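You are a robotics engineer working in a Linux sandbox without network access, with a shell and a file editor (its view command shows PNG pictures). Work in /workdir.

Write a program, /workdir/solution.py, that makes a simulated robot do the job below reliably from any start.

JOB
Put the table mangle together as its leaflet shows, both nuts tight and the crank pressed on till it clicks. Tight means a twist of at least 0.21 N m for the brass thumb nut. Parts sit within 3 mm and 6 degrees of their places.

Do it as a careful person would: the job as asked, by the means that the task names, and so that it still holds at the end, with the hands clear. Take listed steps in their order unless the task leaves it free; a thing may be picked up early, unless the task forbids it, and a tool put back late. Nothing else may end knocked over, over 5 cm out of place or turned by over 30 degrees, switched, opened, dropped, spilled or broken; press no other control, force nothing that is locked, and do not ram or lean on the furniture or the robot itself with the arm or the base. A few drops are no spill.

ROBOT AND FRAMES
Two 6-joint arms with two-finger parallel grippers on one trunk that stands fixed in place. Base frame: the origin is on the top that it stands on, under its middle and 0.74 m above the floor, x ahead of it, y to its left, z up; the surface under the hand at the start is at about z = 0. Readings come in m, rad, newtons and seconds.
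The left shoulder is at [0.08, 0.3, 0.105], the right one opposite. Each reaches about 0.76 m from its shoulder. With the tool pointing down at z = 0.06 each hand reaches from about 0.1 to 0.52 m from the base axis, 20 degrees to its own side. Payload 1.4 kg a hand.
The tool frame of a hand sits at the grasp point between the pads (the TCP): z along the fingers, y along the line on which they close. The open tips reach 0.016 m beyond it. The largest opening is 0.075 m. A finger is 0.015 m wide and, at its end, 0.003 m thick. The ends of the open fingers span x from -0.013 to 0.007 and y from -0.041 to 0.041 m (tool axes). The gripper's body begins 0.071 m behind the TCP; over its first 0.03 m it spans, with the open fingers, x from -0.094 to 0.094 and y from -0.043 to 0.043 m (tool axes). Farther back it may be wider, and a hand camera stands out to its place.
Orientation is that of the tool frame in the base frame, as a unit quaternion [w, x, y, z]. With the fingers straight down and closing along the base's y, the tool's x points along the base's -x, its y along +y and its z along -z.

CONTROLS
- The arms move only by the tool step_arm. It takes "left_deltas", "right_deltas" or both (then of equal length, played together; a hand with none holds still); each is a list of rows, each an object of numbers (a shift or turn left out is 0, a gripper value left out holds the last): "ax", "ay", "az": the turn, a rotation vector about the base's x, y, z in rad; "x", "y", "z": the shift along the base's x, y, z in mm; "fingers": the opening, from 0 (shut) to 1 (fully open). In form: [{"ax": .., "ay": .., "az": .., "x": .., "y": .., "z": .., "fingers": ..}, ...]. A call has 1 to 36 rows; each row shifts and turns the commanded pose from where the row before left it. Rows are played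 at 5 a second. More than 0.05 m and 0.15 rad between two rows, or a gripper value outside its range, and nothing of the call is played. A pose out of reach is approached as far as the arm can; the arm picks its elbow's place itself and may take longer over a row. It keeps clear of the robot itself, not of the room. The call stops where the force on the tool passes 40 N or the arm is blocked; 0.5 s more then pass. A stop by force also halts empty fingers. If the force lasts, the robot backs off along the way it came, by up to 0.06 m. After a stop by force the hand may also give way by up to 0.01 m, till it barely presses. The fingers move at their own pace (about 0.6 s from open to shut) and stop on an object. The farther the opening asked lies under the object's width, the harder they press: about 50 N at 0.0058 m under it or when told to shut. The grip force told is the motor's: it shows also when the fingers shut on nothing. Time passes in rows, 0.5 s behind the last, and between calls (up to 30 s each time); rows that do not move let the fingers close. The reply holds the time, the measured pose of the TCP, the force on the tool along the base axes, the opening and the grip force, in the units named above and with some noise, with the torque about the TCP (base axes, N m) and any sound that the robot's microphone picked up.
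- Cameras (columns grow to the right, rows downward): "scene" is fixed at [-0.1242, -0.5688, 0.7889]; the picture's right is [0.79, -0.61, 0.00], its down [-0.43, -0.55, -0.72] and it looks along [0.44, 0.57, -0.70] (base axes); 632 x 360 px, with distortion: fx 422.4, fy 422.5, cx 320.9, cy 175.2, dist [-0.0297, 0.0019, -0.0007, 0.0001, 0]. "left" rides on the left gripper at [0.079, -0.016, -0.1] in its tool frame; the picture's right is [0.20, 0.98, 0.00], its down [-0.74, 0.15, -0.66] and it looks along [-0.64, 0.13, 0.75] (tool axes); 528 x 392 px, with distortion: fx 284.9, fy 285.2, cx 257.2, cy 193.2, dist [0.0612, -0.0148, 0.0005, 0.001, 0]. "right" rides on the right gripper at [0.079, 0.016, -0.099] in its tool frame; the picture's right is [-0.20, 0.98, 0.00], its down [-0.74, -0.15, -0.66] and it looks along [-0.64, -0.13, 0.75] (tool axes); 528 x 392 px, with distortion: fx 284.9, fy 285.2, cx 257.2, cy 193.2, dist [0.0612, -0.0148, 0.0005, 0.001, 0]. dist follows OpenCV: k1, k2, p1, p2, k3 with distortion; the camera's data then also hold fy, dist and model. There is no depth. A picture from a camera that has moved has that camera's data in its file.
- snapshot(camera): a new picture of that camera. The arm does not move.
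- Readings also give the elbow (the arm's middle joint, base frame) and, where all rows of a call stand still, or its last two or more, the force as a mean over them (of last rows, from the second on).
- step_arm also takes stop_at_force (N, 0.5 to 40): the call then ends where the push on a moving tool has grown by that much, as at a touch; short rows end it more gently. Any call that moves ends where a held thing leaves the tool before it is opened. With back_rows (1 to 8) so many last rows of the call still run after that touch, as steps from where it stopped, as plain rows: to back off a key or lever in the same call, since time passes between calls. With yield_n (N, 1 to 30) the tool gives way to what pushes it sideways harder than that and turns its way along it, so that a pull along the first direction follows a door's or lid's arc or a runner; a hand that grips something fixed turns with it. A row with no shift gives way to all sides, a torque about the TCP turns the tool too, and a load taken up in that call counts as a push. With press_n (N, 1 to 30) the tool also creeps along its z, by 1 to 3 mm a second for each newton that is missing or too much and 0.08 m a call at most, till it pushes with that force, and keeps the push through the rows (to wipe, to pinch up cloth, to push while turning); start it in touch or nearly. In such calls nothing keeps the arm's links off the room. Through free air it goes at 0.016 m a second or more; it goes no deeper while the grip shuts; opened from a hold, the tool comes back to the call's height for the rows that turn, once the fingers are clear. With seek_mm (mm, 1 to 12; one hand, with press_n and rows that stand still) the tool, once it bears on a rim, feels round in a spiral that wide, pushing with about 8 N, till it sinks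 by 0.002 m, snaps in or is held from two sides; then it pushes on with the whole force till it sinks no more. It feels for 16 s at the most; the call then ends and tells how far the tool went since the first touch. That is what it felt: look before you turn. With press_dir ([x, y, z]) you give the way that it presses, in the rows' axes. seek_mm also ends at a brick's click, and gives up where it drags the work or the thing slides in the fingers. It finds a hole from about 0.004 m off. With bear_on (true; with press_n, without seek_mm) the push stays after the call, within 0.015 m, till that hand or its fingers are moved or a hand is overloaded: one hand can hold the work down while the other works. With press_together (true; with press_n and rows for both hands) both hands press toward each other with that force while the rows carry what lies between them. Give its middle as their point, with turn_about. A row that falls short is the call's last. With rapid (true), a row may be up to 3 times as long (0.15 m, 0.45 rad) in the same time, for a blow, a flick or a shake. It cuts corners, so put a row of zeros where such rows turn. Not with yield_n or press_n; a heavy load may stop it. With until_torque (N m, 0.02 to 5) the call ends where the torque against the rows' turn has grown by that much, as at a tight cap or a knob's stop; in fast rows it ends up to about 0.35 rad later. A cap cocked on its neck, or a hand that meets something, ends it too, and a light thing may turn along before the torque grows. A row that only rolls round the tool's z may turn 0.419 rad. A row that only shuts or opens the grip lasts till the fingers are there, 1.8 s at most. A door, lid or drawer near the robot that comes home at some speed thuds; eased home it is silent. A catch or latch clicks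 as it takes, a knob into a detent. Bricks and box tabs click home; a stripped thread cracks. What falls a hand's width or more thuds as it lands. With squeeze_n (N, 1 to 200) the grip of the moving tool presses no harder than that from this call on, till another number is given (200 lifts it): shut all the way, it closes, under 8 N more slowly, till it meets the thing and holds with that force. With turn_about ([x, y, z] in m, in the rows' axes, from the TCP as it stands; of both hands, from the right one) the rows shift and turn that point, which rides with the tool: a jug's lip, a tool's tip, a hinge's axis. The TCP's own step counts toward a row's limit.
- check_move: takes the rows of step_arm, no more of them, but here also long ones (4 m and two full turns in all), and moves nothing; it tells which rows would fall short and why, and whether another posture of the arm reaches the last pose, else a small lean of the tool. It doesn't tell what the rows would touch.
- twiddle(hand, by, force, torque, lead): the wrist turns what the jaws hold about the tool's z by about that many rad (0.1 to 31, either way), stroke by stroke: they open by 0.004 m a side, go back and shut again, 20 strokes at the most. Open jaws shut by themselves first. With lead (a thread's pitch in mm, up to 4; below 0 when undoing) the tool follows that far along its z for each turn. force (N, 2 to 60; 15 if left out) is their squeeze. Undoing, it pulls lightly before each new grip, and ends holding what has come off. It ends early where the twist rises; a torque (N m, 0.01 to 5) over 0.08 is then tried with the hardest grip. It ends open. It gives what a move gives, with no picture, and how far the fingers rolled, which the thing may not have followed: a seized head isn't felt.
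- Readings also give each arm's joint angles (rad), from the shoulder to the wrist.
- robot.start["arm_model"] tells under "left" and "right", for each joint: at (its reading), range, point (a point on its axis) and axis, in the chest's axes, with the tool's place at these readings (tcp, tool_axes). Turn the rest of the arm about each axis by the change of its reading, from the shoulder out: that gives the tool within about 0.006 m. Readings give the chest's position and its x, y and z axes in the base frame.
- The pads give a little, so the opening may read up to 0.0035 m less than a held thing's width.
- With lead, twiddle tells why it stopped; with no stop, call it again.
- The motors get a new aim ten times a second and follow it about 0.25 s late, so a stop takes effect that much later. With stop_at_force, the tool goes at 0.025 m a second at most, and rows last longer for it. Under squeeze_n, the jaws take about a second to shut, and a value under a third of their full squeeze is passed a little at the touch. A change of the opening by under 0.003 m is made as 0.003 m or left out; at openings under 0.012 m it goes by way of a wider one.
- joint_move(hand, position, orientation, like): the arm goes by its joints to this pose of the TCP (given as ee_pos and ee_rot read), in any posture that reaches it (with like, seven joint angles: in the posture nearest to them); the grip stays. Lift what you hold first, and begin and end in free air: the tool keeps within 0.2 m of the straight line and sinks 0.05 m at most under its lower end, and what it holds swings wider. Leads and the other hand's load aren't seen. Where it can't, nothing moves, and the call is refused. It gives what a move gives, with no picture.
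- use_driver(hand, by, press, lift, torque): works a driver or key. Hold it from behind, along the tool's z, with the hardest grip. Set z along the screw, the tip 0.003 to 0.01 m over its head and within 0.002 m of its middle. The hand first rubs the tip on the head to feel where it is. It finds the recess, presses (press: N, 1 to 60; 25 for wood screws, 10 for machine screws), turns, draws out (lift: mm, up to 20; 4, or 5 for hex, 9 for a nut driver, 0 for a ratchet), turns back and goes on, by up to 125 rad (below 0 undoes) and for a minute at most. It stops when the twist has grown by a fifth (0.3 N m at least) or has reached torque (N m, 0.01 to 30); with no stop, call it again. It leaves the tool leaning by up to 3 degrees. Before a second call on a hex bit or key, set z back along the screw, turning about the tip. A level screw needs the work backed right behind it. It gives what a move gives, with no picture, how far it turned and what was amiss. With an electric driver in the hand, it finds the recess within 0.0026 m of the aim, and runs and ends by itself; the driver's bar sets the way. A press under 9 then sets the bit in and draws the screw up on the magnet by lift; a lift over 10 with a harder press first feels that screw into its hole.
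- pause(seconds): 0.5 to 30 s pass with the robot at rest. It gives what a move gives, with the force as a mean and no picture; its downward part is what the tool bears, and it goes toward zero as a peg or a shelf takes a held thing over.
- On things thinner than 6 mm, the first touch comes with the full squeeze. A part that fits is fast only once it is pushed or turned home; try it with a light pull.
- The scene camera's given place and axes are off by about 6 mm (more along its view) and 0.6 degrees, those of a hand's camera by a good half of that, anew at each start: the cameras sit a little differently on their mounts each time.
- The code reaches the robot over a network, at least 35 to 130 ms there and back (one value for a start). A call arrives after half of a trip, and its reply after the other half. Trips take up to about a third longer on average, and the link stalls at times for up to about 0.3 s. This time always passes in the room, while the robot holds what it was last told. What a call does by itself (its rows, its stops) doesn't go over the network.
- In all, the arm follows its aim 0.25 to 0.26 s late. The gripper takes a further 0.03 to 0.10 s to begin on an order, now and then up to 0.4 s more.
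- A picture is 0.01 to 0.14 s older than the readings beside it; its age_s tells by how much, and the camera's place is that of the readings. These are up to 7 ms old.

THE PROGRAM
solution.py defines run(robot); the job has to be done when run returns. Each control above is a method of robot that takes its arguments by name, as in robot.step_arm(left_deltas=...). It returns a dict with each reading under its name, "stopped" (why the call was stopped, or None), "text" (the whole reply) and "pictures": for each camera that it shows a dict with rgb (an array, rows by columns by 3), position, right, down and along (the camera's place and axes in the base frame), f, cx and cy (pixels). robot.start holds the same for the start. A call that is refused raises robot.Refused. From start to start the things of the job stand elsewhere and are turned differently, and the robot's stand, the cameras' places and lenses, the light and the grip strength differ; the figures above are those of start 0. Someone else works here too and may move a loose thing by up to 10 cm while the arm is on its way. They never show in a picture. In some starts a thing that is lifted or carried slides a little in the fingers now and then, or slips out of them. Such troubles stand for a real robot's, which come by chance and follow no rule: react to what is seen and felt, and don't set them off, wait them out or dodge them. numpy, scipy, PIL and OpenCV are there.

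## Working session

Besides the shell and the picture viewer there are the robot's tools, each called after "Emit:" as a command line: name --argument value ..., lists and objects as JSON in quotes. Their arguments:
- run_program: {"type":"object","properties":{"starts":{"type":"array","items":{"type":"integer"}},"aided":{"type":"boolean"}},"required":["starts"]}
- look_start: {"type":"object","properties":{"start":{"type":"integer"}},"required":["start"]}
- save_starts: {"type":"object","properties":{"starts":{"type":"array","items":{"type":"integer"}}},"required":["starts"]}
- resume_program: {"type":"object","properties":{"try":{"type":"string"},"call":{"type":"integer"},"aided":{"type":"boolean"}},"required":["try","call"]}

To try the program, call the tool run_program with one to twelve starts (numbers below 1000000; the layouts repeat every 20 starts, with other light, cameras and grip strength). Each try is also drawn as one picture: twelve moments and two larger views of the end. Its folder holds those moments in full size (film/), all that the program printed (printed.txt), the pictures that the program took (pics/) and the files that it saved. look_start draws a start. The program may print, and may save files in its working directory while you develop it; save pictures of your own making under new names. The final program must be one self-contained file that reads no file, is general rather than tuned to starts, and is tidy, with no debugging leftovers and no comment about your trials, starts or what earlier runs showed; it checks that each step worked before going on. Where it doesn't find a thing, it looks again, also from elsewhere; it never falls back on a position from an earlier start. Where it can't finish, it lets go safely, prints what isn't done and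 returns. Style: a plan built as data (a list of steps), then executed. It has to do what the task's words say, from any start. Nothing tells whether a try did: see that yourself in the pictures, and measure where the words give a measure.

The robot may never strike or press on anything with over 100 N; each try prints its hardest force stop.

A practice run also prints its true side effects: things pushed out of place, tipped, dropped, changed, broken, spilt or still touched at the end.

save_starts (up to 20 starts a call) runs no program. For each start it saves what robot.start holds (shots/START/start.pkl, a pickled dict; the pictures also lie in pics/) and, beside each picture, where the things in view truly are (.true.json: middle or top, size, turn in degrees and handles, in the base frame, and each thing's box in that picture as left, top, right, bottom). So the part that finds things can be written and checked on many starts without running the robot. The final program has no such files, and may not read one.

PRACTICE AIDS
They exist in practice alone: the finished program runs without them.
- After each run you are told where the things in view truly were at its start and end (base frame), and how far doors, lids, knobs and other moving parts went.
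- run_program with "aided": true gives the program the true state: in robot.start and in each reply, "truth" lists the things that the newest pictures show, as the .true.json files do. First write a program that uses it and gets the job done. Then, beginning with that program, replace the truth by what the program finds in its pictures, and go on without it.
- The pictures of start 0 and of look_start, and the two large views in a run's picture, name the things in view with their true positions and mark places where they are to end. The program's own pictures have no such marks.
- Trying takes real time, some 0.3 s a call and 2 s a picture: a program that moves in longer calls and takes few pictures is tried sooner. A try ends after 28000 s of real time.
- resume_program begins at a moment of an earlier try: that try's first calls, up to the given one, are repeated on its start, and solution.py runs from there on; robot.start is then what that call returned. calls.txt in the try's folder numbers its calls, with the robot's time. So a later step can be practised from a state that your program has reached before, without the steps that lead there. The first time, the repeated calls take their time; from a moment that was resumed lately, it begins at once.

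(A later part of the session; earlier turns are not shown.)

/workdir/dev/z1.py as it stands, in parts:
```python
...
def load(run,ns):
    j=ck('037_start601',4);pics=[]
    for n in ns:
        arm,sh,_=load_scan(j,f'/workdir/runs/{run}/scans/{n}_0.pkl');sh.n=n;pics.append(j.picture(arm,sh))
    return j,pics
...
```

View /workdir/runs/040_start601/film.png

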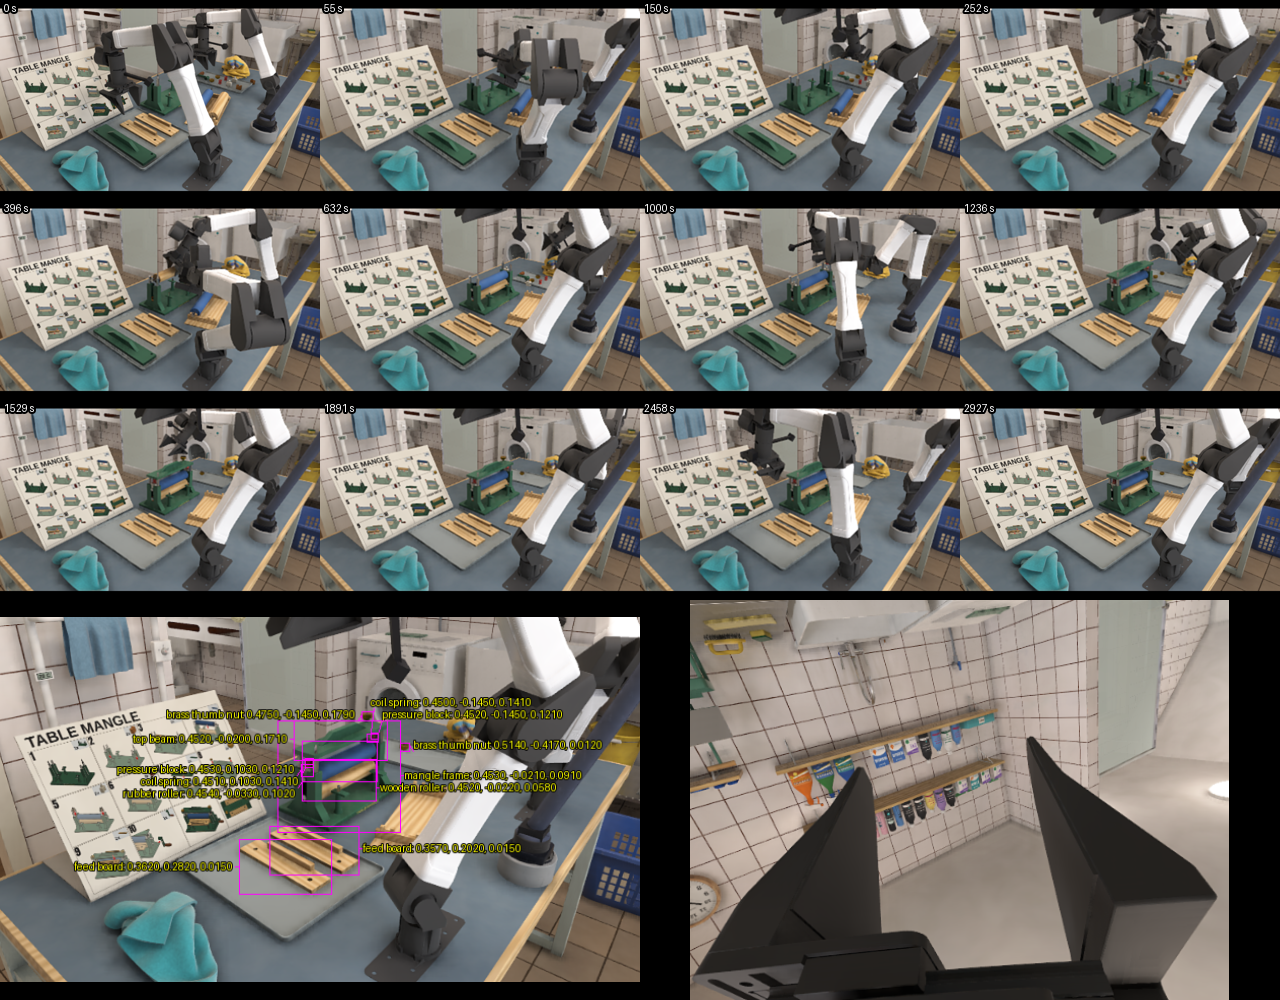

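```bash
cd /workdir && sed -n 1840,1995p runs/040_start601/log.txt | grep -v "play #\|frame sup" | cut -c1-150 | head -90; grep -n "SIGHT.*(" runs/040_start601/log.txt | head -30 | cut -c1-260
```

```text
STEP 14 fit the left nut #672 t1313
      fingers #675 r to 75: 75.0 {} 0.1 
       match nut 0 [ 420.9 -529.2    2. ] [ 0.   0.  26.8] full 0.66 contrast 0.39
       match nut 1 [ 427.1 -535.    18. ] [  36.  -176.4   -0. ] full 0.63 contrast 0.32
       match nut 2 [ 430.1 -527.1   16. ] [ -0.6 -90.   -0.6] full 0.67 contrast 0.37
       match nut 3 [ 428.6 -522.5    6.5] [ 14.3 -38.8  38.7] full 0.65 contrast 0.35
       match nut 0 [ 464.1 -612.9    2. ] [ 0.   0.  48.4] full 0.66 contrast 0.36
       match nut 1 [ 473.1 -615.5   18. ] [ 10.3 179.7   0. ] full 0.64 contrast 0.39
       match nut 2 [ 476.1 -612.9   16. ] [ -4.2 -89.9  -4.2] full 0.62 contrast 0.39
       match nut 3 [ 473.2 -600.1    6.5] [  9.8 -39.7  26.5] full 0.64 contrast 0.38
       match nut 0 [ 614.8 -397.1    2. ] [  -0.    -0.  -175.5] full 0.64 contrast 0.40
       match nut 1 [ 619.  -399.9   18. ] [165.8 -70.1  -0. ] full 0.64 contrast 0.46
       match nut 2 [ 608.5 -387.    16. ] [ 94.  -49.1  94. ] full 0.52 contrast 0.35
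       match nut 3 [ 603.  -394.     6.5] [ 61.1  -2.  165.5] full 0.71 contrast 0.45
       tried nut [ 417.9 -529.5    2. ] [ 0.   0.  26.8] sup 0.14 bonus 0.26
       tried nut [ 416.7 -531.8    2.8] [-7.7  8.6 27.2] sup 0.15 bonus 0.26
       tried nut [ 426.9 -533.2   18. ] [  36.  -176.4   -0. ] sup 0.12 bonus 0.16
       tried nut [ 421.6 -540.    21.8] [  38.5 -168.1  -12.9] sup 0.09 bonus 0.16
       tried nut [ 429.6 -530.8   16. ] [-11.5 -89.5 -11.5] sup 0.15 bonus 0.18
       tried nut [ 428.6 -531.9   15.7] [-20.4 -83.2 -21.3] sup 0.21 bonus 0.18
       tried nut [ 424.5 -521.9    6.5] [  6.6 -40.2  17.9] sup 0.19 bonus 0.17
       tried nut [ 426.2 -525.3    6.5] [ -5.  -44.3  32.5] sup 0.28 bonus 0.17
       tried nut [ 465.8 -618.     2. ] [ 0.   0.  48.4] sup 0.18 bonus 0.24
       tried nut [ 467.  -615.6    1.7] [-23.7  -0.8  46.9] sup 0.26 bonus 0.24
       tried nut [ 473.  -618.6   18. ] [ 10.3 179.7   0. ] sup 0.17 bonus 0.20
       tried nut [ 464.9 -614.    18.3] [ 16.  165.2 -28.4] sup 0.23 bonus 0.20
       tried nut [ 477.6 -614.9   16. ] [ -2.6 -90.   -2.6] sup 0.24 bonus 0.19
       tried nut [ 476.9 -610.5    8.8] [ -2.5 -65.7  -2.6] sup 0.38 bonus 0.19
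       tried nut [ 472.4 -603.     6.5] [ 10.8 -39.6  29.2] sup 0.28 bonus 0.19
       tried nut [ 465.3 -608.7    5.6] [-22.6  -5.7  24.2] sup 0.27 bonus 0.19
       tried nut [ 613.8 -398.5    2. ] [  -0.    -0.  -175.5] sup 0.06 bonus 0.26
       tried nut [ 611.4 -398.6    1.5] [ -13.2    7.  -175.7] sup 0.09 bonus 0.26
       tried nut [ 617.3 -401.9   18. ] [165.8 -70.1  -0. ] sup 0.07 bonus 0.23
       tried nut [ 616.8 -402.7   17.8] [165.  -69.7  -0.6] sup 0.09 bonus 0.23
       tried nut [ 615.2 -405.1   16. ] [-41.2 -83.  -41.2] sup 0.08 bonus 0.18
       tried nut [ 614.9 -406.4   14.8] [-43.4 -80.6 -44.3] sup 0.08 bonus 0.18
       tried nut [ 614.2 -395.8    6.5] [ -0.9 -40.5  -2.4] sup 0.08 bonus 0.23
       tried nut [ 614.1 -394.5    5.1] [  0.7 -46.3  -7.7] sup 0.08 bonus 0.23
       match bearing 0 [ 421.9 -524.5    2. ] [  0.    0.  103.7] full 0.63 contrast 0.30
       match bearing 0 [ 468.1 -609.9    2. ] [  0.    0.  107.4] full 0.58 contrast 0.34
       match bearing 0 [ 613.  -398.5    2. ] [  0.    0.  170.5] full 0.51 contrast 0.34
       tried bearing [ 420.3 -528.     2. ] [  0.    0.  120.5] sup 0.20 bonus 0.21
       tried bearing [ 416.3 -528.8    2. ] [  0.   0. 155.] sup 0.14 bonus 0.21
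       tried bearing [ 425.6 -539.5    2. ] [  0.    0.  107.1] sup 0.12 bonus 0.21
       tried bearing [ 469.7 -608.9    2. ] [  0.    0.  101.6] sup 0.09 bonus 0.23
       tried bearing [ 464.4 -616.8    2. ] [  0.    0.  164.4] sup 0.08 bonus 0.23
       tried bearing [ 467.8 -621.4    2. ] [ 0.  0. 15.] sup 0.11 bonus 0.23
       tried bearing [ 611.4 -400.     2. ] [  0.    0.  173.6] sup 0.19 bonus 0.23
   SIGHT #676 4.9s []
       match nut 0 [ 614.  -392.4    2. ] [  0.    0.  175.7] full 0.71 contrast 0.43
       match nut 1 [ 616.1 -393.5   18. ] [155.1 -91.3  -0. ] full 0.70 contrast 0.44
       match nut 2 [ 619.4 -390.9   16. ] [  8.2 -89.7   8.2] full 0.72 contrast 0.38
       match nut 3 [ 605.2 -393.7    6.5] [ -61.7   -1.  -167.2] full 0.82 contrast 0.51
       tried nut [ 614.1 -392.     2. ] [  0.    0.  175.7] sup 0.06 bonus 0.27
       tried nut [ 610.9 -395.9   -0.3] [ -2.6  -5.5 175.6] sup 0.10 bonus 0.27
       tried nut [ 614.5 -397.3   18. ] [155.1 -91.4  -0. ] sup 0.08 bonus 0.22
       tried nut [ 614.7 -397.7   17.1] [-154.6   90.7    3.3] sup 0.09 bonus 0.22
       tried nut [ 618.1 -394.4   16. ] [  9.  -89.7   9. ] sup 0.09 bonus 0.19
       tried nut [ 618.1 -394.3   15.4] [ 10.  -90.1   9.7] sup 0.09 bonus 0.19
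       tried nut [ 614.4 -395.8    6.5] [ -0.2 -40.5  -0.5] sup 0.09 bonus 0.26
       tried nut [ 616.4 -394.9    6.1] [  5.8 -40.1   0.3] sup 0.08 bonus 0.26
       match bearing 0 [ 609.6 -390.     2. ] [  0.    0.  -77.3] full 0.67 contrast 0.36
       tried bearing [ 611.1 -395.6    2. ] [  0.    0.  -78.7] sup 0.28 bonus 0.24
       tried bearing [ 600.4 -401.6    2. ] [  0.    0.  169.1] sup 0.33 bonus 0.24
   SIGHT #678 1.9s []
   SIGHT #680 0.0s []
   SIGHT #684 0.0s []
       match nut 0 [ 614.4 -391.6    2. ] [  0.    0.  179.8] full 0.70 contrast 0.47
       match nut 1 [ 613.9 -391.2   18. ] [167.7 -65.4  -0. ] full 0.69 contrast 0.42
       match nut 2 [ 618.8 -392.5   16. ] [ -6.3 -89.8  -6.3] full 0.76 contrast 0.43
       match nut 3 [ 604.9 -390.     6.5] [ 59.8  -4.1 161.8] full 0.85 contrast 0.54
       tried nut [ 613.9 -394.7    2. ] [  0.    0.  179.8] sup 0.08 bonus 0.30
       tried nut [ 613.9 -394.5    1.9] [  0.5  -5.2 179.6] sup 0.08 bonus 0.30
       tried nut [ 614.4 -391.6   18. ] [167.7 -65.4  -0. ] sup 0.06 bonus 0.21
       tried nut [ 614.4 -391.6   18.1] [166.9 -65.   -2.1] sup 0.06 bonus 0.21
       tried nut [ 619.3 -392.6   16. ] [ -8.4 -89.7  -8.4] sup 0.07 bonus 0.22
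       tried nut [ 619.6 -396.3   17.3] [ -6.8 -93.6  -5.8] sup 0.09 bonus 0.22
       tried nut [ 616.8 -394.2    6.5] [ -3.4 -40.4  -9.2] sup 0.07 bonus 0.27
       tried nut [ 614.3 -392.4    4.7] [  2.  -27.2 -11.6] sup 0.08 bonus 0.27
       match bearing 0 [ 609.1 -390.5    2. ] [  -0.    -0.  -124.4] full 0.72 contrast 0.40
       tried bearing [ 611.1 -393.3    2. ] [  -0.    -0.  -127.7] sup 0.31 bonus 0.26
   SIGHT #687 1.9s []
   SIGHT #691 0.0s []
       match nut 3 [ 507.8 -416.8   18.5] [ -54.1  -12.  -146.5] full 0.41 contrast 0.23
   SIGHT #694 0.3s []
   SIGHT #696 0.0s []
   SIGHT #700 0.0s []
       match nut 1 [ 515.  -416.4   30. ] [ 119.5 -134.6   -0. ] full 0.43 contrast 0.32
       match nut 2 [ 523.4 -416.    28. ] [  7.8 -89.8   7.8] full 0.41 contrast 0.27
       match nut 3 [ 508.5 -419.2   18.5] [ 59.9  -3.9 162.2] full 0.40 contrast 0.26
25:   SIGHT #21 0.1s [('frame', '0.87', (468, -14, 0))]
56:   SIGHT #46 0.2s [('rubber roller', '1.24', (293, -45, 31))]
76:   SIGHT #46 1.8s [('wooden roller', '1.23', (220, -63, 32)), ('feed board', '1.03', (363, 285, 2))]
102:   SIGHT #48 2.0s [('feed board', '1.17', (357, 203, 2)), ('top beam', '1.11', (366, 377, 2))]
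148:   SIGHT #52 2.4s [('nut', '1.12', (413, -425, 2)), ('crank', '1.11', (451, -351, 12)), ('bearing', '1.03', (246, -354, 2))]
189:   SIGHT #54 2.6s [('spring', '1.29', (361, -355, 1)), ('spring', '1.29', (361, -428, 1)), ('pressure block', '1.10', (306, -355, 2)), ('nut', '1.02', (413, -355, 2))]
214:   SIGHT #56 1.9s [('pressure block', '1.05', (303, -428, 2))]
248:   SIGHT #64 0.3s [('bearing', '0.93', (221, -492, 2))]
275:   SIGHT #66 0.5s [('bearing', '1.05', (248, -353, 1))]
377:   SIGHT #123 0.6s [('bearing', '0.99', (221, -491, 1))]
478:   SIGHT #189 0.4s [('wooden roller', '1.23', (217, -64, 31))]
559:   SIGHT #235 0.6s [('rubber roller', '1.22', (289, -44, 31))]
640:   SIGHT #277 1.3s [('pressure block', '1.01', (305, -356, 2))]
695:   SIGHT #294 1.9s [('pressure block', '0.95', (305, -427, 1))]
811:   SIGHT #330 11.5s [('pressure block', '1.13', (386, -295, 15))]
1065:   SIGHT #384 5.2s [('pressure block', '0.98', (546, -142, 10))]
1337:   SIGHT #460 0.2s [('spring', '1.27', (462, -422, 8))]
1456:   SIGHT #512 0.1s [('spring', '1.18', (455, -349, 2))]
1554:   SIGHT #560 0.2s [('top beam', '1.35', (367, 374, 2))]
1648:   SIGHT #603 2.3s [('nut', '1.32', (514, -340, 2))]
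1764:   SIGHT #631 0.4s [('nut', '1.22', (519, -316, 2))]
1779:   SIGHT #633 0.6s [('nut', '1.22', (517, -317, 1))]
```

```bash
cd /workdir && sed -n 750,1030p runs/040_start601/log.txt | grep -v "tried\|match\|frame sup" | cut -c1-110 | sed 's/dq .*//' | head -80; cat > dev/z10.py <<'E'
import pickle,cv2,numpy as np,sys,glob
run=sys.argv[1];lo,hi=int(sys.argv[2]),int(sys.argv[3])
fs=sorted(glob.glob(f'/workdir/runs/{run}/scans/*_0.pkl'),key=lambda f:int(f.split('/')[-1].split('_')[0]))
ims=[]
for f in fs:
    n=int(f.split('/')[-1].split('_')[0])
    if lo<=n<=hi:
        im=cv2.resize(np.array(pickle.load(open(f,'rb'))['pic']['rgb'])[:,:,::-1],(352,261),interpolation=cv2.INTER_AREA).copy();cv2.putText(im,str(n),(4,250),0,.7,(0,255,255),2);ims.append(im)
ims=ims[:12]
while len(ims)%4: ims.append(0*ims[0])
cv2.imwrite('/tmp/a.png',np.vstack([np.hstack(ims[i:i+4]) for i in range(0,len(ims),4)]))
E
python3 dev/z10.py 040_start601 290 386
```

```text
STEP 9 fit the left pressure block #326 t562
      play #327 l 28 off [-1.  -0.2  1.3] 
      play #328 r 26 off [ 0.5  0.8 -0.7] 
      fingers #329 r to 75: 75.0 {} 0.0 
   SIGHT #330 11.5s [('pressure block', '1.13', (386, -295, 15))]
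    #330 r pressure block sup 0.84 n 134 fit [ 2.1 -0.2  1. ] [ 0.1  1.8 -1.4]
      play #331 r 19 off [-0.3  0.1 -0.5] 
      play #333 r 13 off [-0.4  1.  -0.1] 
      play #335 r 23 off [-1.8 -1.5  1. ] 
   AGREED [332, 334, 336] pressure block 14.0s ['[ 388.7 -295.3   11.6] [123.6  -2.5 127.9]']
    #336 r pressure block sup 0.71 n 178 fit [-0.5 -0.1  0.3] [0.1 0.1 0.2]
      play #337 r 24 off [-0.1 -0.8  0.2] 
   NOTCH #338 +x(2) [1.4  0.74 0.68 0.53] pressure block face 0.87 up 0.43 d 335
      play #339 r 30 off [ 0.6  0.3 -1.1] 
   NOTCH #340 +x(2) [2.67 1.44 1.2  1.12] pressure block face 0.89 up 0.43 d 339
  PLAN 1.0 R [] w15 pick 5/0.32 seat 83/0.34
      fingers #341 r to 30: 30.0 {} 0.1 
      play #342 r 18 off [ 0.6 -0.8 -0.2] 
    #343 r pressure block sup 0.71 n 181 fit [-0.1 -0.5 -2.9] [-0.8 -0.7  0.6]
      play #344 r 3 off [ 0.3 -0.5  0.1] 
    #345 r pressure block sup 0.71 n 183 fit [-1.5 -0.   1.1] [ 0.3 -0.3  0.3]
      play #346 r 3 off [ 0.2  0.3 -0.1] 
    #347 r pressure block sup 0.75 n 178 fit [-0.3  0.4 -0.2] [-0.1 -0.4  0.1]
      play #348 r 1 off [0.2 0.3 1.8] 
      play #349 r 1 off [0.2 0.2 1.4] 
      fingers #350 r to 0: 17.6 {'squeeze_n': 25.0} 24.8 
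      fingers #351 r to 30: 30.4 {} 0.0 
TROUBLE #351 fit the left pressure block: the fingers did not close on the pressure block as they should 
 Traceback (most recent call last):
  File "solution.py", line 3020, in pick
    super().pick(part,hold);s.fresh=True
    ~~~~~~~~~~~~^^^^^^^^^^^
  File "solution.py", line 2345, in pick
    self.grip(arm, part, grasp)
    ~~~~~~~~~^^^^^^^^^^^^^^^^^^
  File "solution.py", line 2356, in grip
    raise Trouble(f"the fingers did not close on the {part.name} as they should")
<run_path>.Trouble: the fingers did not close on the pressure block as they should

      fingers #352 r to 35: 35.4 {} 0.1 
      play #353 r 5 off [-0.9 -0.3 -2.2] 
      play #354 r 8 off [-0.  -1.  -1.2] 
      fingers #355 r to 75: 75.0 {} 0.1 
      play #357 r 17 off [-0.6  1.  -1.4] 
      play #359 r 11 off [-0.1 -0.5  0.9] 
   AGREED [356, 358, 360] pressure block 14.8s ['[ 389.6 -296.9   11.6] [124.6  -0.1 129.1]']
    #360 r pressure block sup 0.77 n 180 fit [ 0. -0.  0.] [-0.1  0.  -0.1]
      play #361 r 24 off [ 0.1  0.7 -1.4] 
   NOTCH #362 +x(2) [1.32 0.7  0.55 0.64] pressure block face 0.89 up 0.42 d 338
      play #363 r 9 off [-0.4 -0.7  0.5] 
   NOTCH #364 +x(2) [2.55 1.46 1.47 1.1 ] pressure block face 0.77 up 0.64 d 272
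  PLAN 1.0 R [] w15 pick 5/0.32 seat 83/0.33
      fingers #365 r to 30: 31.2 {} 0.0 
      play #366 r 12 off [-0.  -1.3  0.1] 
    #367 r pressure block sup 0.71 n 180 fit [-0.  -0.9 -2.9] [-0.2 -0.2  0.8]
      play #368 r 3 off [-0.2  0.5  0.9] 
    #369 r pressure block sup 0.74 n 183 fit [-0.9 -0.1 -0.4] [ 0.2 -0.7  0.6]
      play #370 r 3 off [ 0.1  0.  -1. ] 
    #371 r pressure block sup 0.71 n 177 fit [-0.6  1.  -0.2] [-0.5 -0.6  0.4]
      play #372 r 1 off [-0.1  0.3  1.9] 
      play #373 r 1 off [0.  0.6 1.5] 
      play #374 r 1 off [-0.3  0.3  1.5] 
      play #375 r 1 off [-0.3  0.3  1.5] 
      fingers #376 r to 0: 17.4 {'squeeze_n': 25.0} 23.9 
      play #377 r 9 off [  2.4   2.9 -11.4] 
    #378 r pressure block sup 0.60 n 154 fit [ 0.8 -0.1  0.2] [ 0.2 -0.9  7.5]
  PLAN 0.7 R [] w15 pick held seat 83/0.31
  INJECTED pressure block [ 528.  -297.6  118.4] [ 73.5  13.9 158.2]
      fingers #380 r to 0: 0.0 {} 39.6 
TROUBLE #380 fit the left pressure block: injected 
 Traceback (most recent call last):
  File "solution.py", line 2412, in enter
    self.travel(arm, arm.solve(self.seating(hold, seat, seat.hover)))
    ~~~~~~~~~~~^^^^^^^^^^^^^^^^^^^^^^^^^^^^^^^^^^^^^^^^^^^^^^^^^^^^^^
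  File "solution.py", line 1653, in travel
```

View /tmp/a.png

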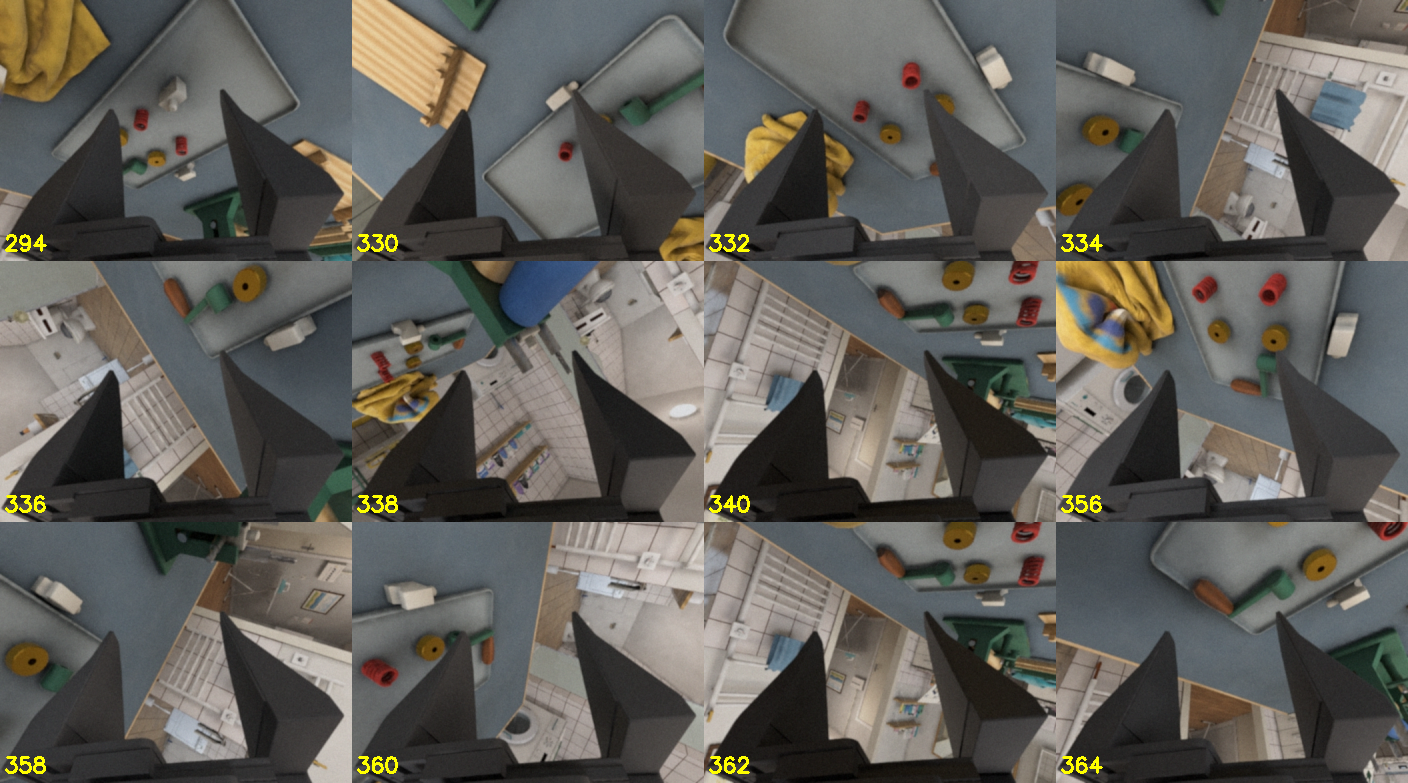

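```bash
cd /workdir && python3 - <<'E'
import glob,re,collections,numpy as np
D=collections.defaultdict(list)
for f in sorted(glob.glob('runs/03[3-9]_*/log.txt')+glob.glob('runs/04*/log.txt')):
    name=''
    for l in open(f):
        m=re.match(r"STEP \d+ (.*) #",l)
        if m: name=m.group(1).split()[-1]
        m=re.match(r"\s*fingers #(\d+) . to 0: ([\d.]+) \{'squeeze_n': ([\d.]+)",l)
        if m and '034' <= f.split('/')[1][:3] <= '035' or m and f.split('/')[1][:3] in('033','040'): D[name,m.group(3)].append(float(m.group(2)))
for k,v in D.items():
    v=np.sort(v);groups=np.split(v,np.flatnonzero(np.diff(v)>1.0)+1)
    print(k,' | '.join('%d: %.1f..%.1f..%.1f'%(len(g),g.min(),np.median(g),g.max()) for g in groups))
E
cat src/65_grasping.py; sort -n /tmp/z0.txt /tmp/z1.txt | sed -n '72,200p' | cut -c1-100
```

```text
('board', '200') 7: 11.0..11.1..11.3
('bearing', '25.0') 19: 14.2..14.7..14.9 | 1: 26.8..26.8..26.8
('roller', '200') 6: 43.3..43.6..43.6
('block', '25.0') 13: 14.1..14.3..14.4 | 2: 17.4..17.5..17.6 | 2: 26.4..26.4..26.4
('spring', '25.0') 7: 15.8..16.3..16.4
('beam', '200') 3: 59.4..59.5..59.6
('nut', '25.0') 8: 26.6..26.9..27.1
('nut', '12.0') 61: 26.6..27.3..27.5
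('nut', '30.0') 4: 26.6..26.9..27.1
('nut', '32.0') 2: 26.4..26.4..26.5
('crank', '200') 2: 8.3..8.4..8.4 | 2: 20.8..20.9..20.9
('crank', '6') 2: 21.5..21.6..21.8


# ----------------------------------------------------------------------------
# Kinds of parts, their seats in the frame, and the choice of grasps
# ----------------------------------------------------------------------------

PAD = 8.0
LIFT = 40.0
OPENING, NARROW = 15.0, 6.0
LEAN = 16 * DEG
FINGERTIP = np.array([4.0, 0, 13.5])
UNFIT = 99.0

# The pads close along `line` on `width`, at the distance `back` before `centre` as the tool comes. In a pinch
# that `swivels` the part can turn between the pads.
Pinch = namedtuple("Pinch", "centre line width cost back swivels", defaults=(0.0, 0.0, False))
Grasp = namedtuple("Grasp", "tool centre width cost swivels")
Hold = namedtuple("Hold", "cost arm grasp pose joints gap attitude", defaults=(None, None, None, None, 0))


class Kind:
    """A sort of part: its shape, the turns that leave it alike, how it can lie and where it can be pinched."""

    def __init__(self, name, solid, colour, pinches, ups=(Z,), axis=Z, order=1, flips=False, squeeze=25.0, weight=0.2):
        self.name, self.solid, self.colour, self.squeeze, self.weight = name, solid, colour, squeeze, weight
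        self.axis, self.order, self.middle = axis, order, solid.surface.mean(0)
        self.size = solid.extents.max()
        self.ends = [np.eye(4), shift(*self.middle) @ turn(X, math.pi) @ shift(*-self.middle)][:1 + flips]
        self.alike = np.array([end @ turn(axis, 2 * math.pi * k / order) for end in self.ends for k in range(order)])
        self.load = thinned(solid.surface, max(5.0, self.size / 24))
        self.rests = [self.resting(unit(up)) for up in ups]
        self.grasps = [grasp for pinch in pinches for grasp in self.grasps_for(pinch)]
        self.tools = np.array([grasp.tool for grasp in self.grasps])

    def resting(self, up):
        """The pose in which the part lies on the origin with one of its directions pointing up."""
        pose = turn(unit(np.cross(up, Z)) if abs(up[2]) < 1 else X, math.acos(up[2])) @ shift(*-self.middle)
        return shift(z=-apply(pose, self.solid.surface)[:, 2].min()) @ pose

    def headings(self, rest, step):
        """The turns about the vertical that give unlike poses of a lying part."""
        upright = abs((rest[:3, :3] @ self.axis)[2]) > 0.99
        return np.arange(0, 360 / (self.order if upright else 1), step) * DEG

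    def tilt_step(self, pinch):
        return 5 if pinch.swivels else 15 if self.axis[1] else 7.5 if self.size < 100 else 5

    def grasps_for(self, pinch):
        balls, ahead = hand_balls("left", pinch.width + 8), across(pinch.line)[0]
        for side in BOTH:
            level = shift(*pinch.centre)
            level[:3, :3] = np.array([np.cross(side * pinch.line, ahead), side * pinch.line, ahead]).T
            for tilt in np.arange(0, 360, self.tilt_step(pinch)) * DEG:
                tool = level @ turn(Y, tilt) @ shift(z=-PAD - pinch.back)
                if (self.solid.distance(apply(tool, balls[:, :3])) - balls[:, 3]).min() > 2:
                    yield Grasp(tool, pinch.centre, pinch.width, pinch.cost, pinch.swivels)

    @cached_property
    def leans(self):
        """The cost of letting a part go as if it had another grasp of the same pinch, so that it tips flat."""
        pinches = np.array([[*grasp.centre, *grasp.tool[:3, 1]] for grasp in self.grasps])
        angles = cdist(self.tools[:, :3, 2], self.tools[:, :3, 2])
        slight = angles < (LEAN if self.size < 50 else 0.01)
        return np.where((cdist(pinches, pinches) < 0.01) & slight, 5 * angles, UNFIT)

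    def nearest(self, pose, like):
        """Of the poses that are as good as `pose`, the one that is nearest to `like`."""
        pose = min(pose @ self.alike, key=lambda other: apart(other, like)[1])
        if self.order > 2:
            u, v = across(self.axis)
            seen = pose[:3, :3].T @ like[:3, :3]
            return pose @ turn(self.axis, math.atan2(v @ seen @ u - u @ seen @ v, u @ seen @ u + v @ seen @ v))
        return pose


def roller_kind(name, solid, colour, weight):
    return Kind(name, solid, colour, [Pinch((0, 0, 0), X, 44)], axis=Y, order=24, squeeze=200, weight=weight)


def slider_kind(name, solid, colour, top, middle, ups, weight):
    pinches = [Pinch((0, 0, top), Y, 15), Pinch((0, 0, middle), Y, 15, 0.25, 6), Pinch((0, 0, middle), X, 27, 0.25, 6)]
    return Kind(name, solid, colour, pinches, ups, order=2, weight=weight)


FRAMES = Kind("frame", FRAME, "green", [], order=2)
LADEN_RESTS = Kind("roller rest", LADEN_REST, "wood", [])
BEARINGS = slider_kind("bearing", BEARING, "metal", 20.5, 11, (Z, Y, X, -Z), 0.6)
BLOCKS = slider_kind("pressure block", BLOCK, "cream", 24, 16, (Z, Y, X), 0.2)
SPRINGS = Kind("spring", SPRING, "red", [Pinch((0, 0, 17), Y, 16.3), Pinch((0, 0, 14), Y, 16.3, 0.2, 5)], (Z, X),
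               order=24, flips=True)
NUTS = Kind("nut", NUT, "metal", [Pinch((0, 0, 14.5), Y, 28), Pinch((0, 0, 11), Y, 28, 0.25, 3),
                                  Pinch((0, 0, 7), Y, 28, 0.3), Pinch((0, 0, 8), Y, 28, 0.5, 4)],
            (Z, -Z, X, (0.65, 0, 0.76)), order=24)
WOOD_ROLLERS = roller_kind("wooden roller", WOOD_ROLLER, "wood", 4.0)
RUBBER_ROLLERS = roller_kind("rubber roller", RUBBER_ROLLER, "blue", 5.5)
BEAMS = Kind("top beam", BEAM, "green", [Pinch((0, y, z), X, width, cost + abs(y) / 150) for y in (-20, 0, 20)
                                         for z, width, cost in ((21, 13.6, 0), (10.5, 60, 0.05))],
             order=2, squeeze=200, weight=4.0)
BOARDS = Kind("feed board", BOARD, "wood", [Pinch((19.25, y, z), X, 11.5, abs(y) / 300 + (z - 20) / 30)
                                            for y in (-50, -25, 0, 25, 50) for z in (20, 24)], squeeze=200, weight=0.7)
CRANKS = Kind("crank", CRANK, "green", [Pinch(HANDLE, X, 22, 0, 1, True), Pinch((0, -7, 0), X, 22, 0.1, 1),
                                        Pinch((32, -19.6, 0), Y, 8.8, 0.1, 1)],
              (Z, -Z, (-15.2, -57, 0)), squeeze=200, weight=0.8)
ROLLERS = (WOOD_ROLLERS, RUBBER_ROLLERS)


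class Part(Body):
    """One of the mangle's parts: loose on the table, in a hand or in a seat of the frame."""

    def __init__(self, kind):
        super().__init__(kind.name, kind.solid, np.eye(4))
        self.kind, self.seat, self.setbacks = kind, None, np.zeros((2, len(kind.grasps)))
        self.tries, self.in_the_open, self.upset = 0, False, False

    @property
    def middle(self):
        return apply(self.placed(), self.kind.middle)

    def wobble(self, sigma):
        """The covariance of errors along and about the parent's axes, turning about the pads or the middle."""
        back = inverse(self.local)
        pivot = apply(back, PAD * Z) if isinstance(self.parent, Arm) else self.kind.middle
        carry = np.kron(np.eye(2), back[:3, :3])
        carry[:3, 3:] = np.cross(pivot, back[:3, :3].T).T
        return carry @ np.diag(sigma ** 2) @ carry.T

    def straying(self):
        """The covariance of a move that the part may have made unnoticed."""
        if isinstance(self.parent, Arm):
            return self.wobble(sigmas((4, 0.3, 4), (0.6, 9, 0.6)))
        if self.seat is not None:
            return self.wobble(sigmas(1 + 5 * np.abs(self.seat.out), (3, 3, 1)))
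        return self.wobble(sigmas((5, 5, 0.05), (0.02, 0.02, min(10.0, 400 / self.kind.size))))


# A seat is a pose in the frame. The part goes in against `out`, in one of the `attitudes`. Along that way it
# waits at `hover`, meets the frame at `entry`, is safely in from `enough` on and is let go at `release`.
@dataclass(eq=False)
class Seat:
    pose: np.ndarray
    attitudes: list
    out: np.ndarray
    hover: float
    entry: float
    enough: float
    release: float
    play: float


# A way of holding a part as it goes in, and the shifts that the hand has to make once it is in.
Attitude = namedtuple("Attitude", "pose cost onward", defaults=((),))

BEARING_Z, WOOD_Z, RUBBER_Z, BLOCK_Z, THREAD_Z, TIGHT_Z = 34.0, 58.0, 102.0, 102.0, 171.5, 165.0


def seat_at(pose, heights, leans=(0,), lean_axis=Y, play=1.1):
    attitudes = [Attitude(pose @ turn(unit(lean_axis), lean * DEG), 0.05 * abs(lean)) for lean in leans]
    return Seat(pose, attitudes, Z, *np.array(heights) - pose[2, 3], play)


def bearing_seat(side):
    return seat_at(shift(0, side * POST_Y, BEARING_Z), POST_TOP + np.array([40, 0, -4, -8]))


def roller_seat(z):
    return seat_at(shift(z=z), (STUD_TOP + 25, POST_TOP + 22, z + 4, z), play=2.0)


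def block_seat(side):
    return seat_at(shift(0, side * POST_Y, BLOCK_Z), POST_TOP + np.array([40, 0, -5, -11]))


def spring_seat(side):
    return seat_at(shift(0, side * POST_Y, BLOCK_Z + 26.5), BLOCK_Z + np.array([62, 38, 33, 27.5]))


def nut_seat(side):
    return seat_at(shift(-side * STUD_X, side * POST_Y, THREAD_Z), STUD_TOP + np.array([12, 0, -3, -6]), play=0.6)


def board_seat(side):
    pose = turn(Z, (1 - side) * math.pi / 2) @ shift(PIN_X + 4, 0, SHELF_TOP)
    return seat_at(pose, PIN_TOP + np.array([13, 1, -4, -9]), (0, 2, 4, 6, 8))


def beam_seat():
    return seat_at(shift(z=PILLAR_TOP), STUD_TOP + np.array([8, 0, -3, -24]), range(0, -13, -2), (-STUD_X, POST_Y, 0))


def crank_seat():
    """The crank goes on with its arm about level, and is then let down by its handle till it hangs."""
    hanging, attitudes = shift(0, -146, RUBBER_Z) @ turn(Y, math.pi / 2), []
    for angle in np.array([-105, -90, -75, -60, 60, 75, 90, 105]) * DEG:
        arc = [apply(hanging @ turn(Y, part * angle), HANDLE) for part in np.linspace(1, 0, 5)]
        attitudes.append(Attitude(hanging @ turn(Y, angle), 0.3 * abs(abs(angle) - math.pi / 2), arc[1:] - arc[0]))
    return Seat(hanging, attitudes, -Y, 30, 16, 8, 2, 0.8)


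def strain(joints, room, tools):
    """The cost of a posture that is near the joints' limits or has the tool far from upright."""
    leaning = np.arccos(np.clip(-tools[..., 2, 2], -1, 1))
    cost = 1.2 * np.clip(1 - room / 0.22, 0, 1) ** 2 + 0.15 * leaning ** 2 + 0.03 * np.abs(joints[..., 4:]).sum(-1)
    return np.where(room > 0.045, cost + 0.3, UNFIT)


def raised(arm, tools, height):
    """Tool poses lifted by a height; close to the arm's foot they also draw back, to keep clear of it."""
    span = np.linalg.norm((tools - arm.parent.local)[..., :2, 3], axis=-1, keepdims=True)
    lifted = shift(z=height) @ tools
    lifted[..., :2, 3] -= height * np.clip((170 - span) / 60, 0, 1) * tools[..., :2, 2]
    return lifted


def holds(space, kind, grasps, pose, way, floor=0.0, opening=OPENING):
    """For each of some grasps, by their numbers, the best hold on a part; way(tool) lists the poses to go through."""
    arm, poses, numbers = space.arm, pose @ kind.alike, list(grasps)
    tools = poses[:, None] @ np.array([grasp.tool for grasp in grasps.values()]).reshape(-1, 4, 4)
    joints = arm.solve(np.array(way(tools)))
    costs = strain(joints[0], arm.room(joints).min(0), tools)
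    costs[np.abs(np.nan_to_num(joints[0] - joints[-1])).max(-1) > 1.0] = UNFIT
    found = {}
    for column in np.flatnonzero((costs < UNFIT).any(0)):
        grasp = grasps[numbers[column]]
        rows = [row for row in np.argsort(costs[:, column])[:12] if costs[row, column] < UNFIT]
        gap = min(grasp.width + opening, FULL_GAP)
        postures = joints[:, rows, column].reshape(-1, 6)
        clear = space.clearance(postures, gap, floor=floor).reshape(len(joints), -1).min(0)
        total = np.where(clear > 0.3, costs[rows, column] + 0.4 * np.clip(1 - clear / 4, 0, 1) ** 2 + grasp.cost, UNFIT)
        if total.min() < UNFIT:
            row = rows[total.argmin()]
            found[numbers[column]] = Hold(total.min(), arm, grasp, poses[row], joints[:, row, column], gap)
    return found


def bottom(kind, pose):
    return apply(pose, kind.solid.surface)[:, 2].min()


def lifting_holds(space, kind, grasps, pose, height=0.0, opening=OPENING):
    """The holds for taking up or putting down a part that lies in a pose, or that is held at a height over it."""
    return holds(space, kind, grasps, shift(z=height) @ pose, lambda tools: [tools, raised(space.arm, tools, LIFT)],
                 bottom(kind, pose), opening)


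def seating_holds(space, kind, grasps, frame, seat):
    found = {}
    for attitude, (pose, cost, onward) in enumerate(seat.attitudes):
        steps = [seat.release * seat.out, *onward, seat.entry * seat.out, seat.hover * seat.out] @ frame[:3, :3].T
        suited = {index: grasp for index, grasp in grasps.items() if grasp.swivels or not len(onward)}
        best = holds(space, kind, suited, frame @ pose, lambda tools: [shift(*step) @ tools for step in steps],
                     opening=NARROW)
        for index, hold in best.items():
            if index not in found or hold.cost + cost < found[index].cost:
                found[index] = hold._replace(cost=hold.cost + cost, attitude=attitude)
    return found


def pokes(point, way):
    """Poses of the tool that have its shut fingertips at a point, pointing more or less along a way."""
    level = shift(*point)
    level[:3, :3] = np.array([*across(way), way]).T
    spins = np.array([turn(Z, angle) for angle in np.arange(0, 360, 20) * DEG])
    leans = np.array([turn(X, angle) for angle in np.arange(5, 56, 10) * DEG])
    return (level @ spins[:, None, None] @ leans[:, None] @ spins @ shift(*-FINGERTIP)).reshape(-1, 4, 4)


def hold_costs(kind, found):
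    return np.array([found[index].cost if index in found else UNFIT for index in range(len(kind.grasps))])


def rough_costs(arm, kind, rest, spots):
    """For a part lying at each spot: the cost of each grasp, going by the arm's joints and the table alone."""
    costs = np.full((len(spots), len(kind.grasps)), UNFIT)
    for index, grasp in enumerate(kind.grasps):
        tools, balls = rest @ kind.alike @ grasp.tool, hand_balls(arm.name, grasp.width + OPENING)
        tools = tools[(apply(tools, balls[:, :3])[..., 2] - balls[:, 3]).min(1) > 0.3]
        if len(tools):
            tools = spots[:, None] @ tools
            joints = arm.solve(np.array([tools, raised(arm, tools, LIFT)]))
            costs[:, index] = strain(joints[0], arm.room(joints).min(0), tools).min(1) + grasp.cost
    return costs


def cheapest_chain(first, between, last, leans, most=4):
    """From costs by grasp: the cheapest resting places, and in turn the grasps for taking up and for letting go."""
    reach, trail, best = first, [], (UNFIT, [], [])
    for _ in range(most + 1):
        total = reach + last
        if total.min() < best[0]:
            grasps, places = [total.argmin()], []
            for taken_with, put_with, taken_at in trail[::-1]:
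                places.insert(0, taken_at[grasps[0]])
                grasps[:0] = taken_with[put_with[places[0]]], put_with[places[0]]
            best = total.min(), grasps, places
        if not len(between):
            break
        held = reach[:, None] + leans
        down = held.min(0) + between
        up = down.min(1)[:, None] + between
        trail.append((held.argmin(0), down.argmin(1), up.argmin(0)))
        reach = up.min(0)
    return best
71 039_start610 317 2 beari old 0 1.21/1.40  new 0 1.29/1.62 
72 039_start610 347 2 beari old 0 1.21/0.48  new 0 1.12/1.18 
```

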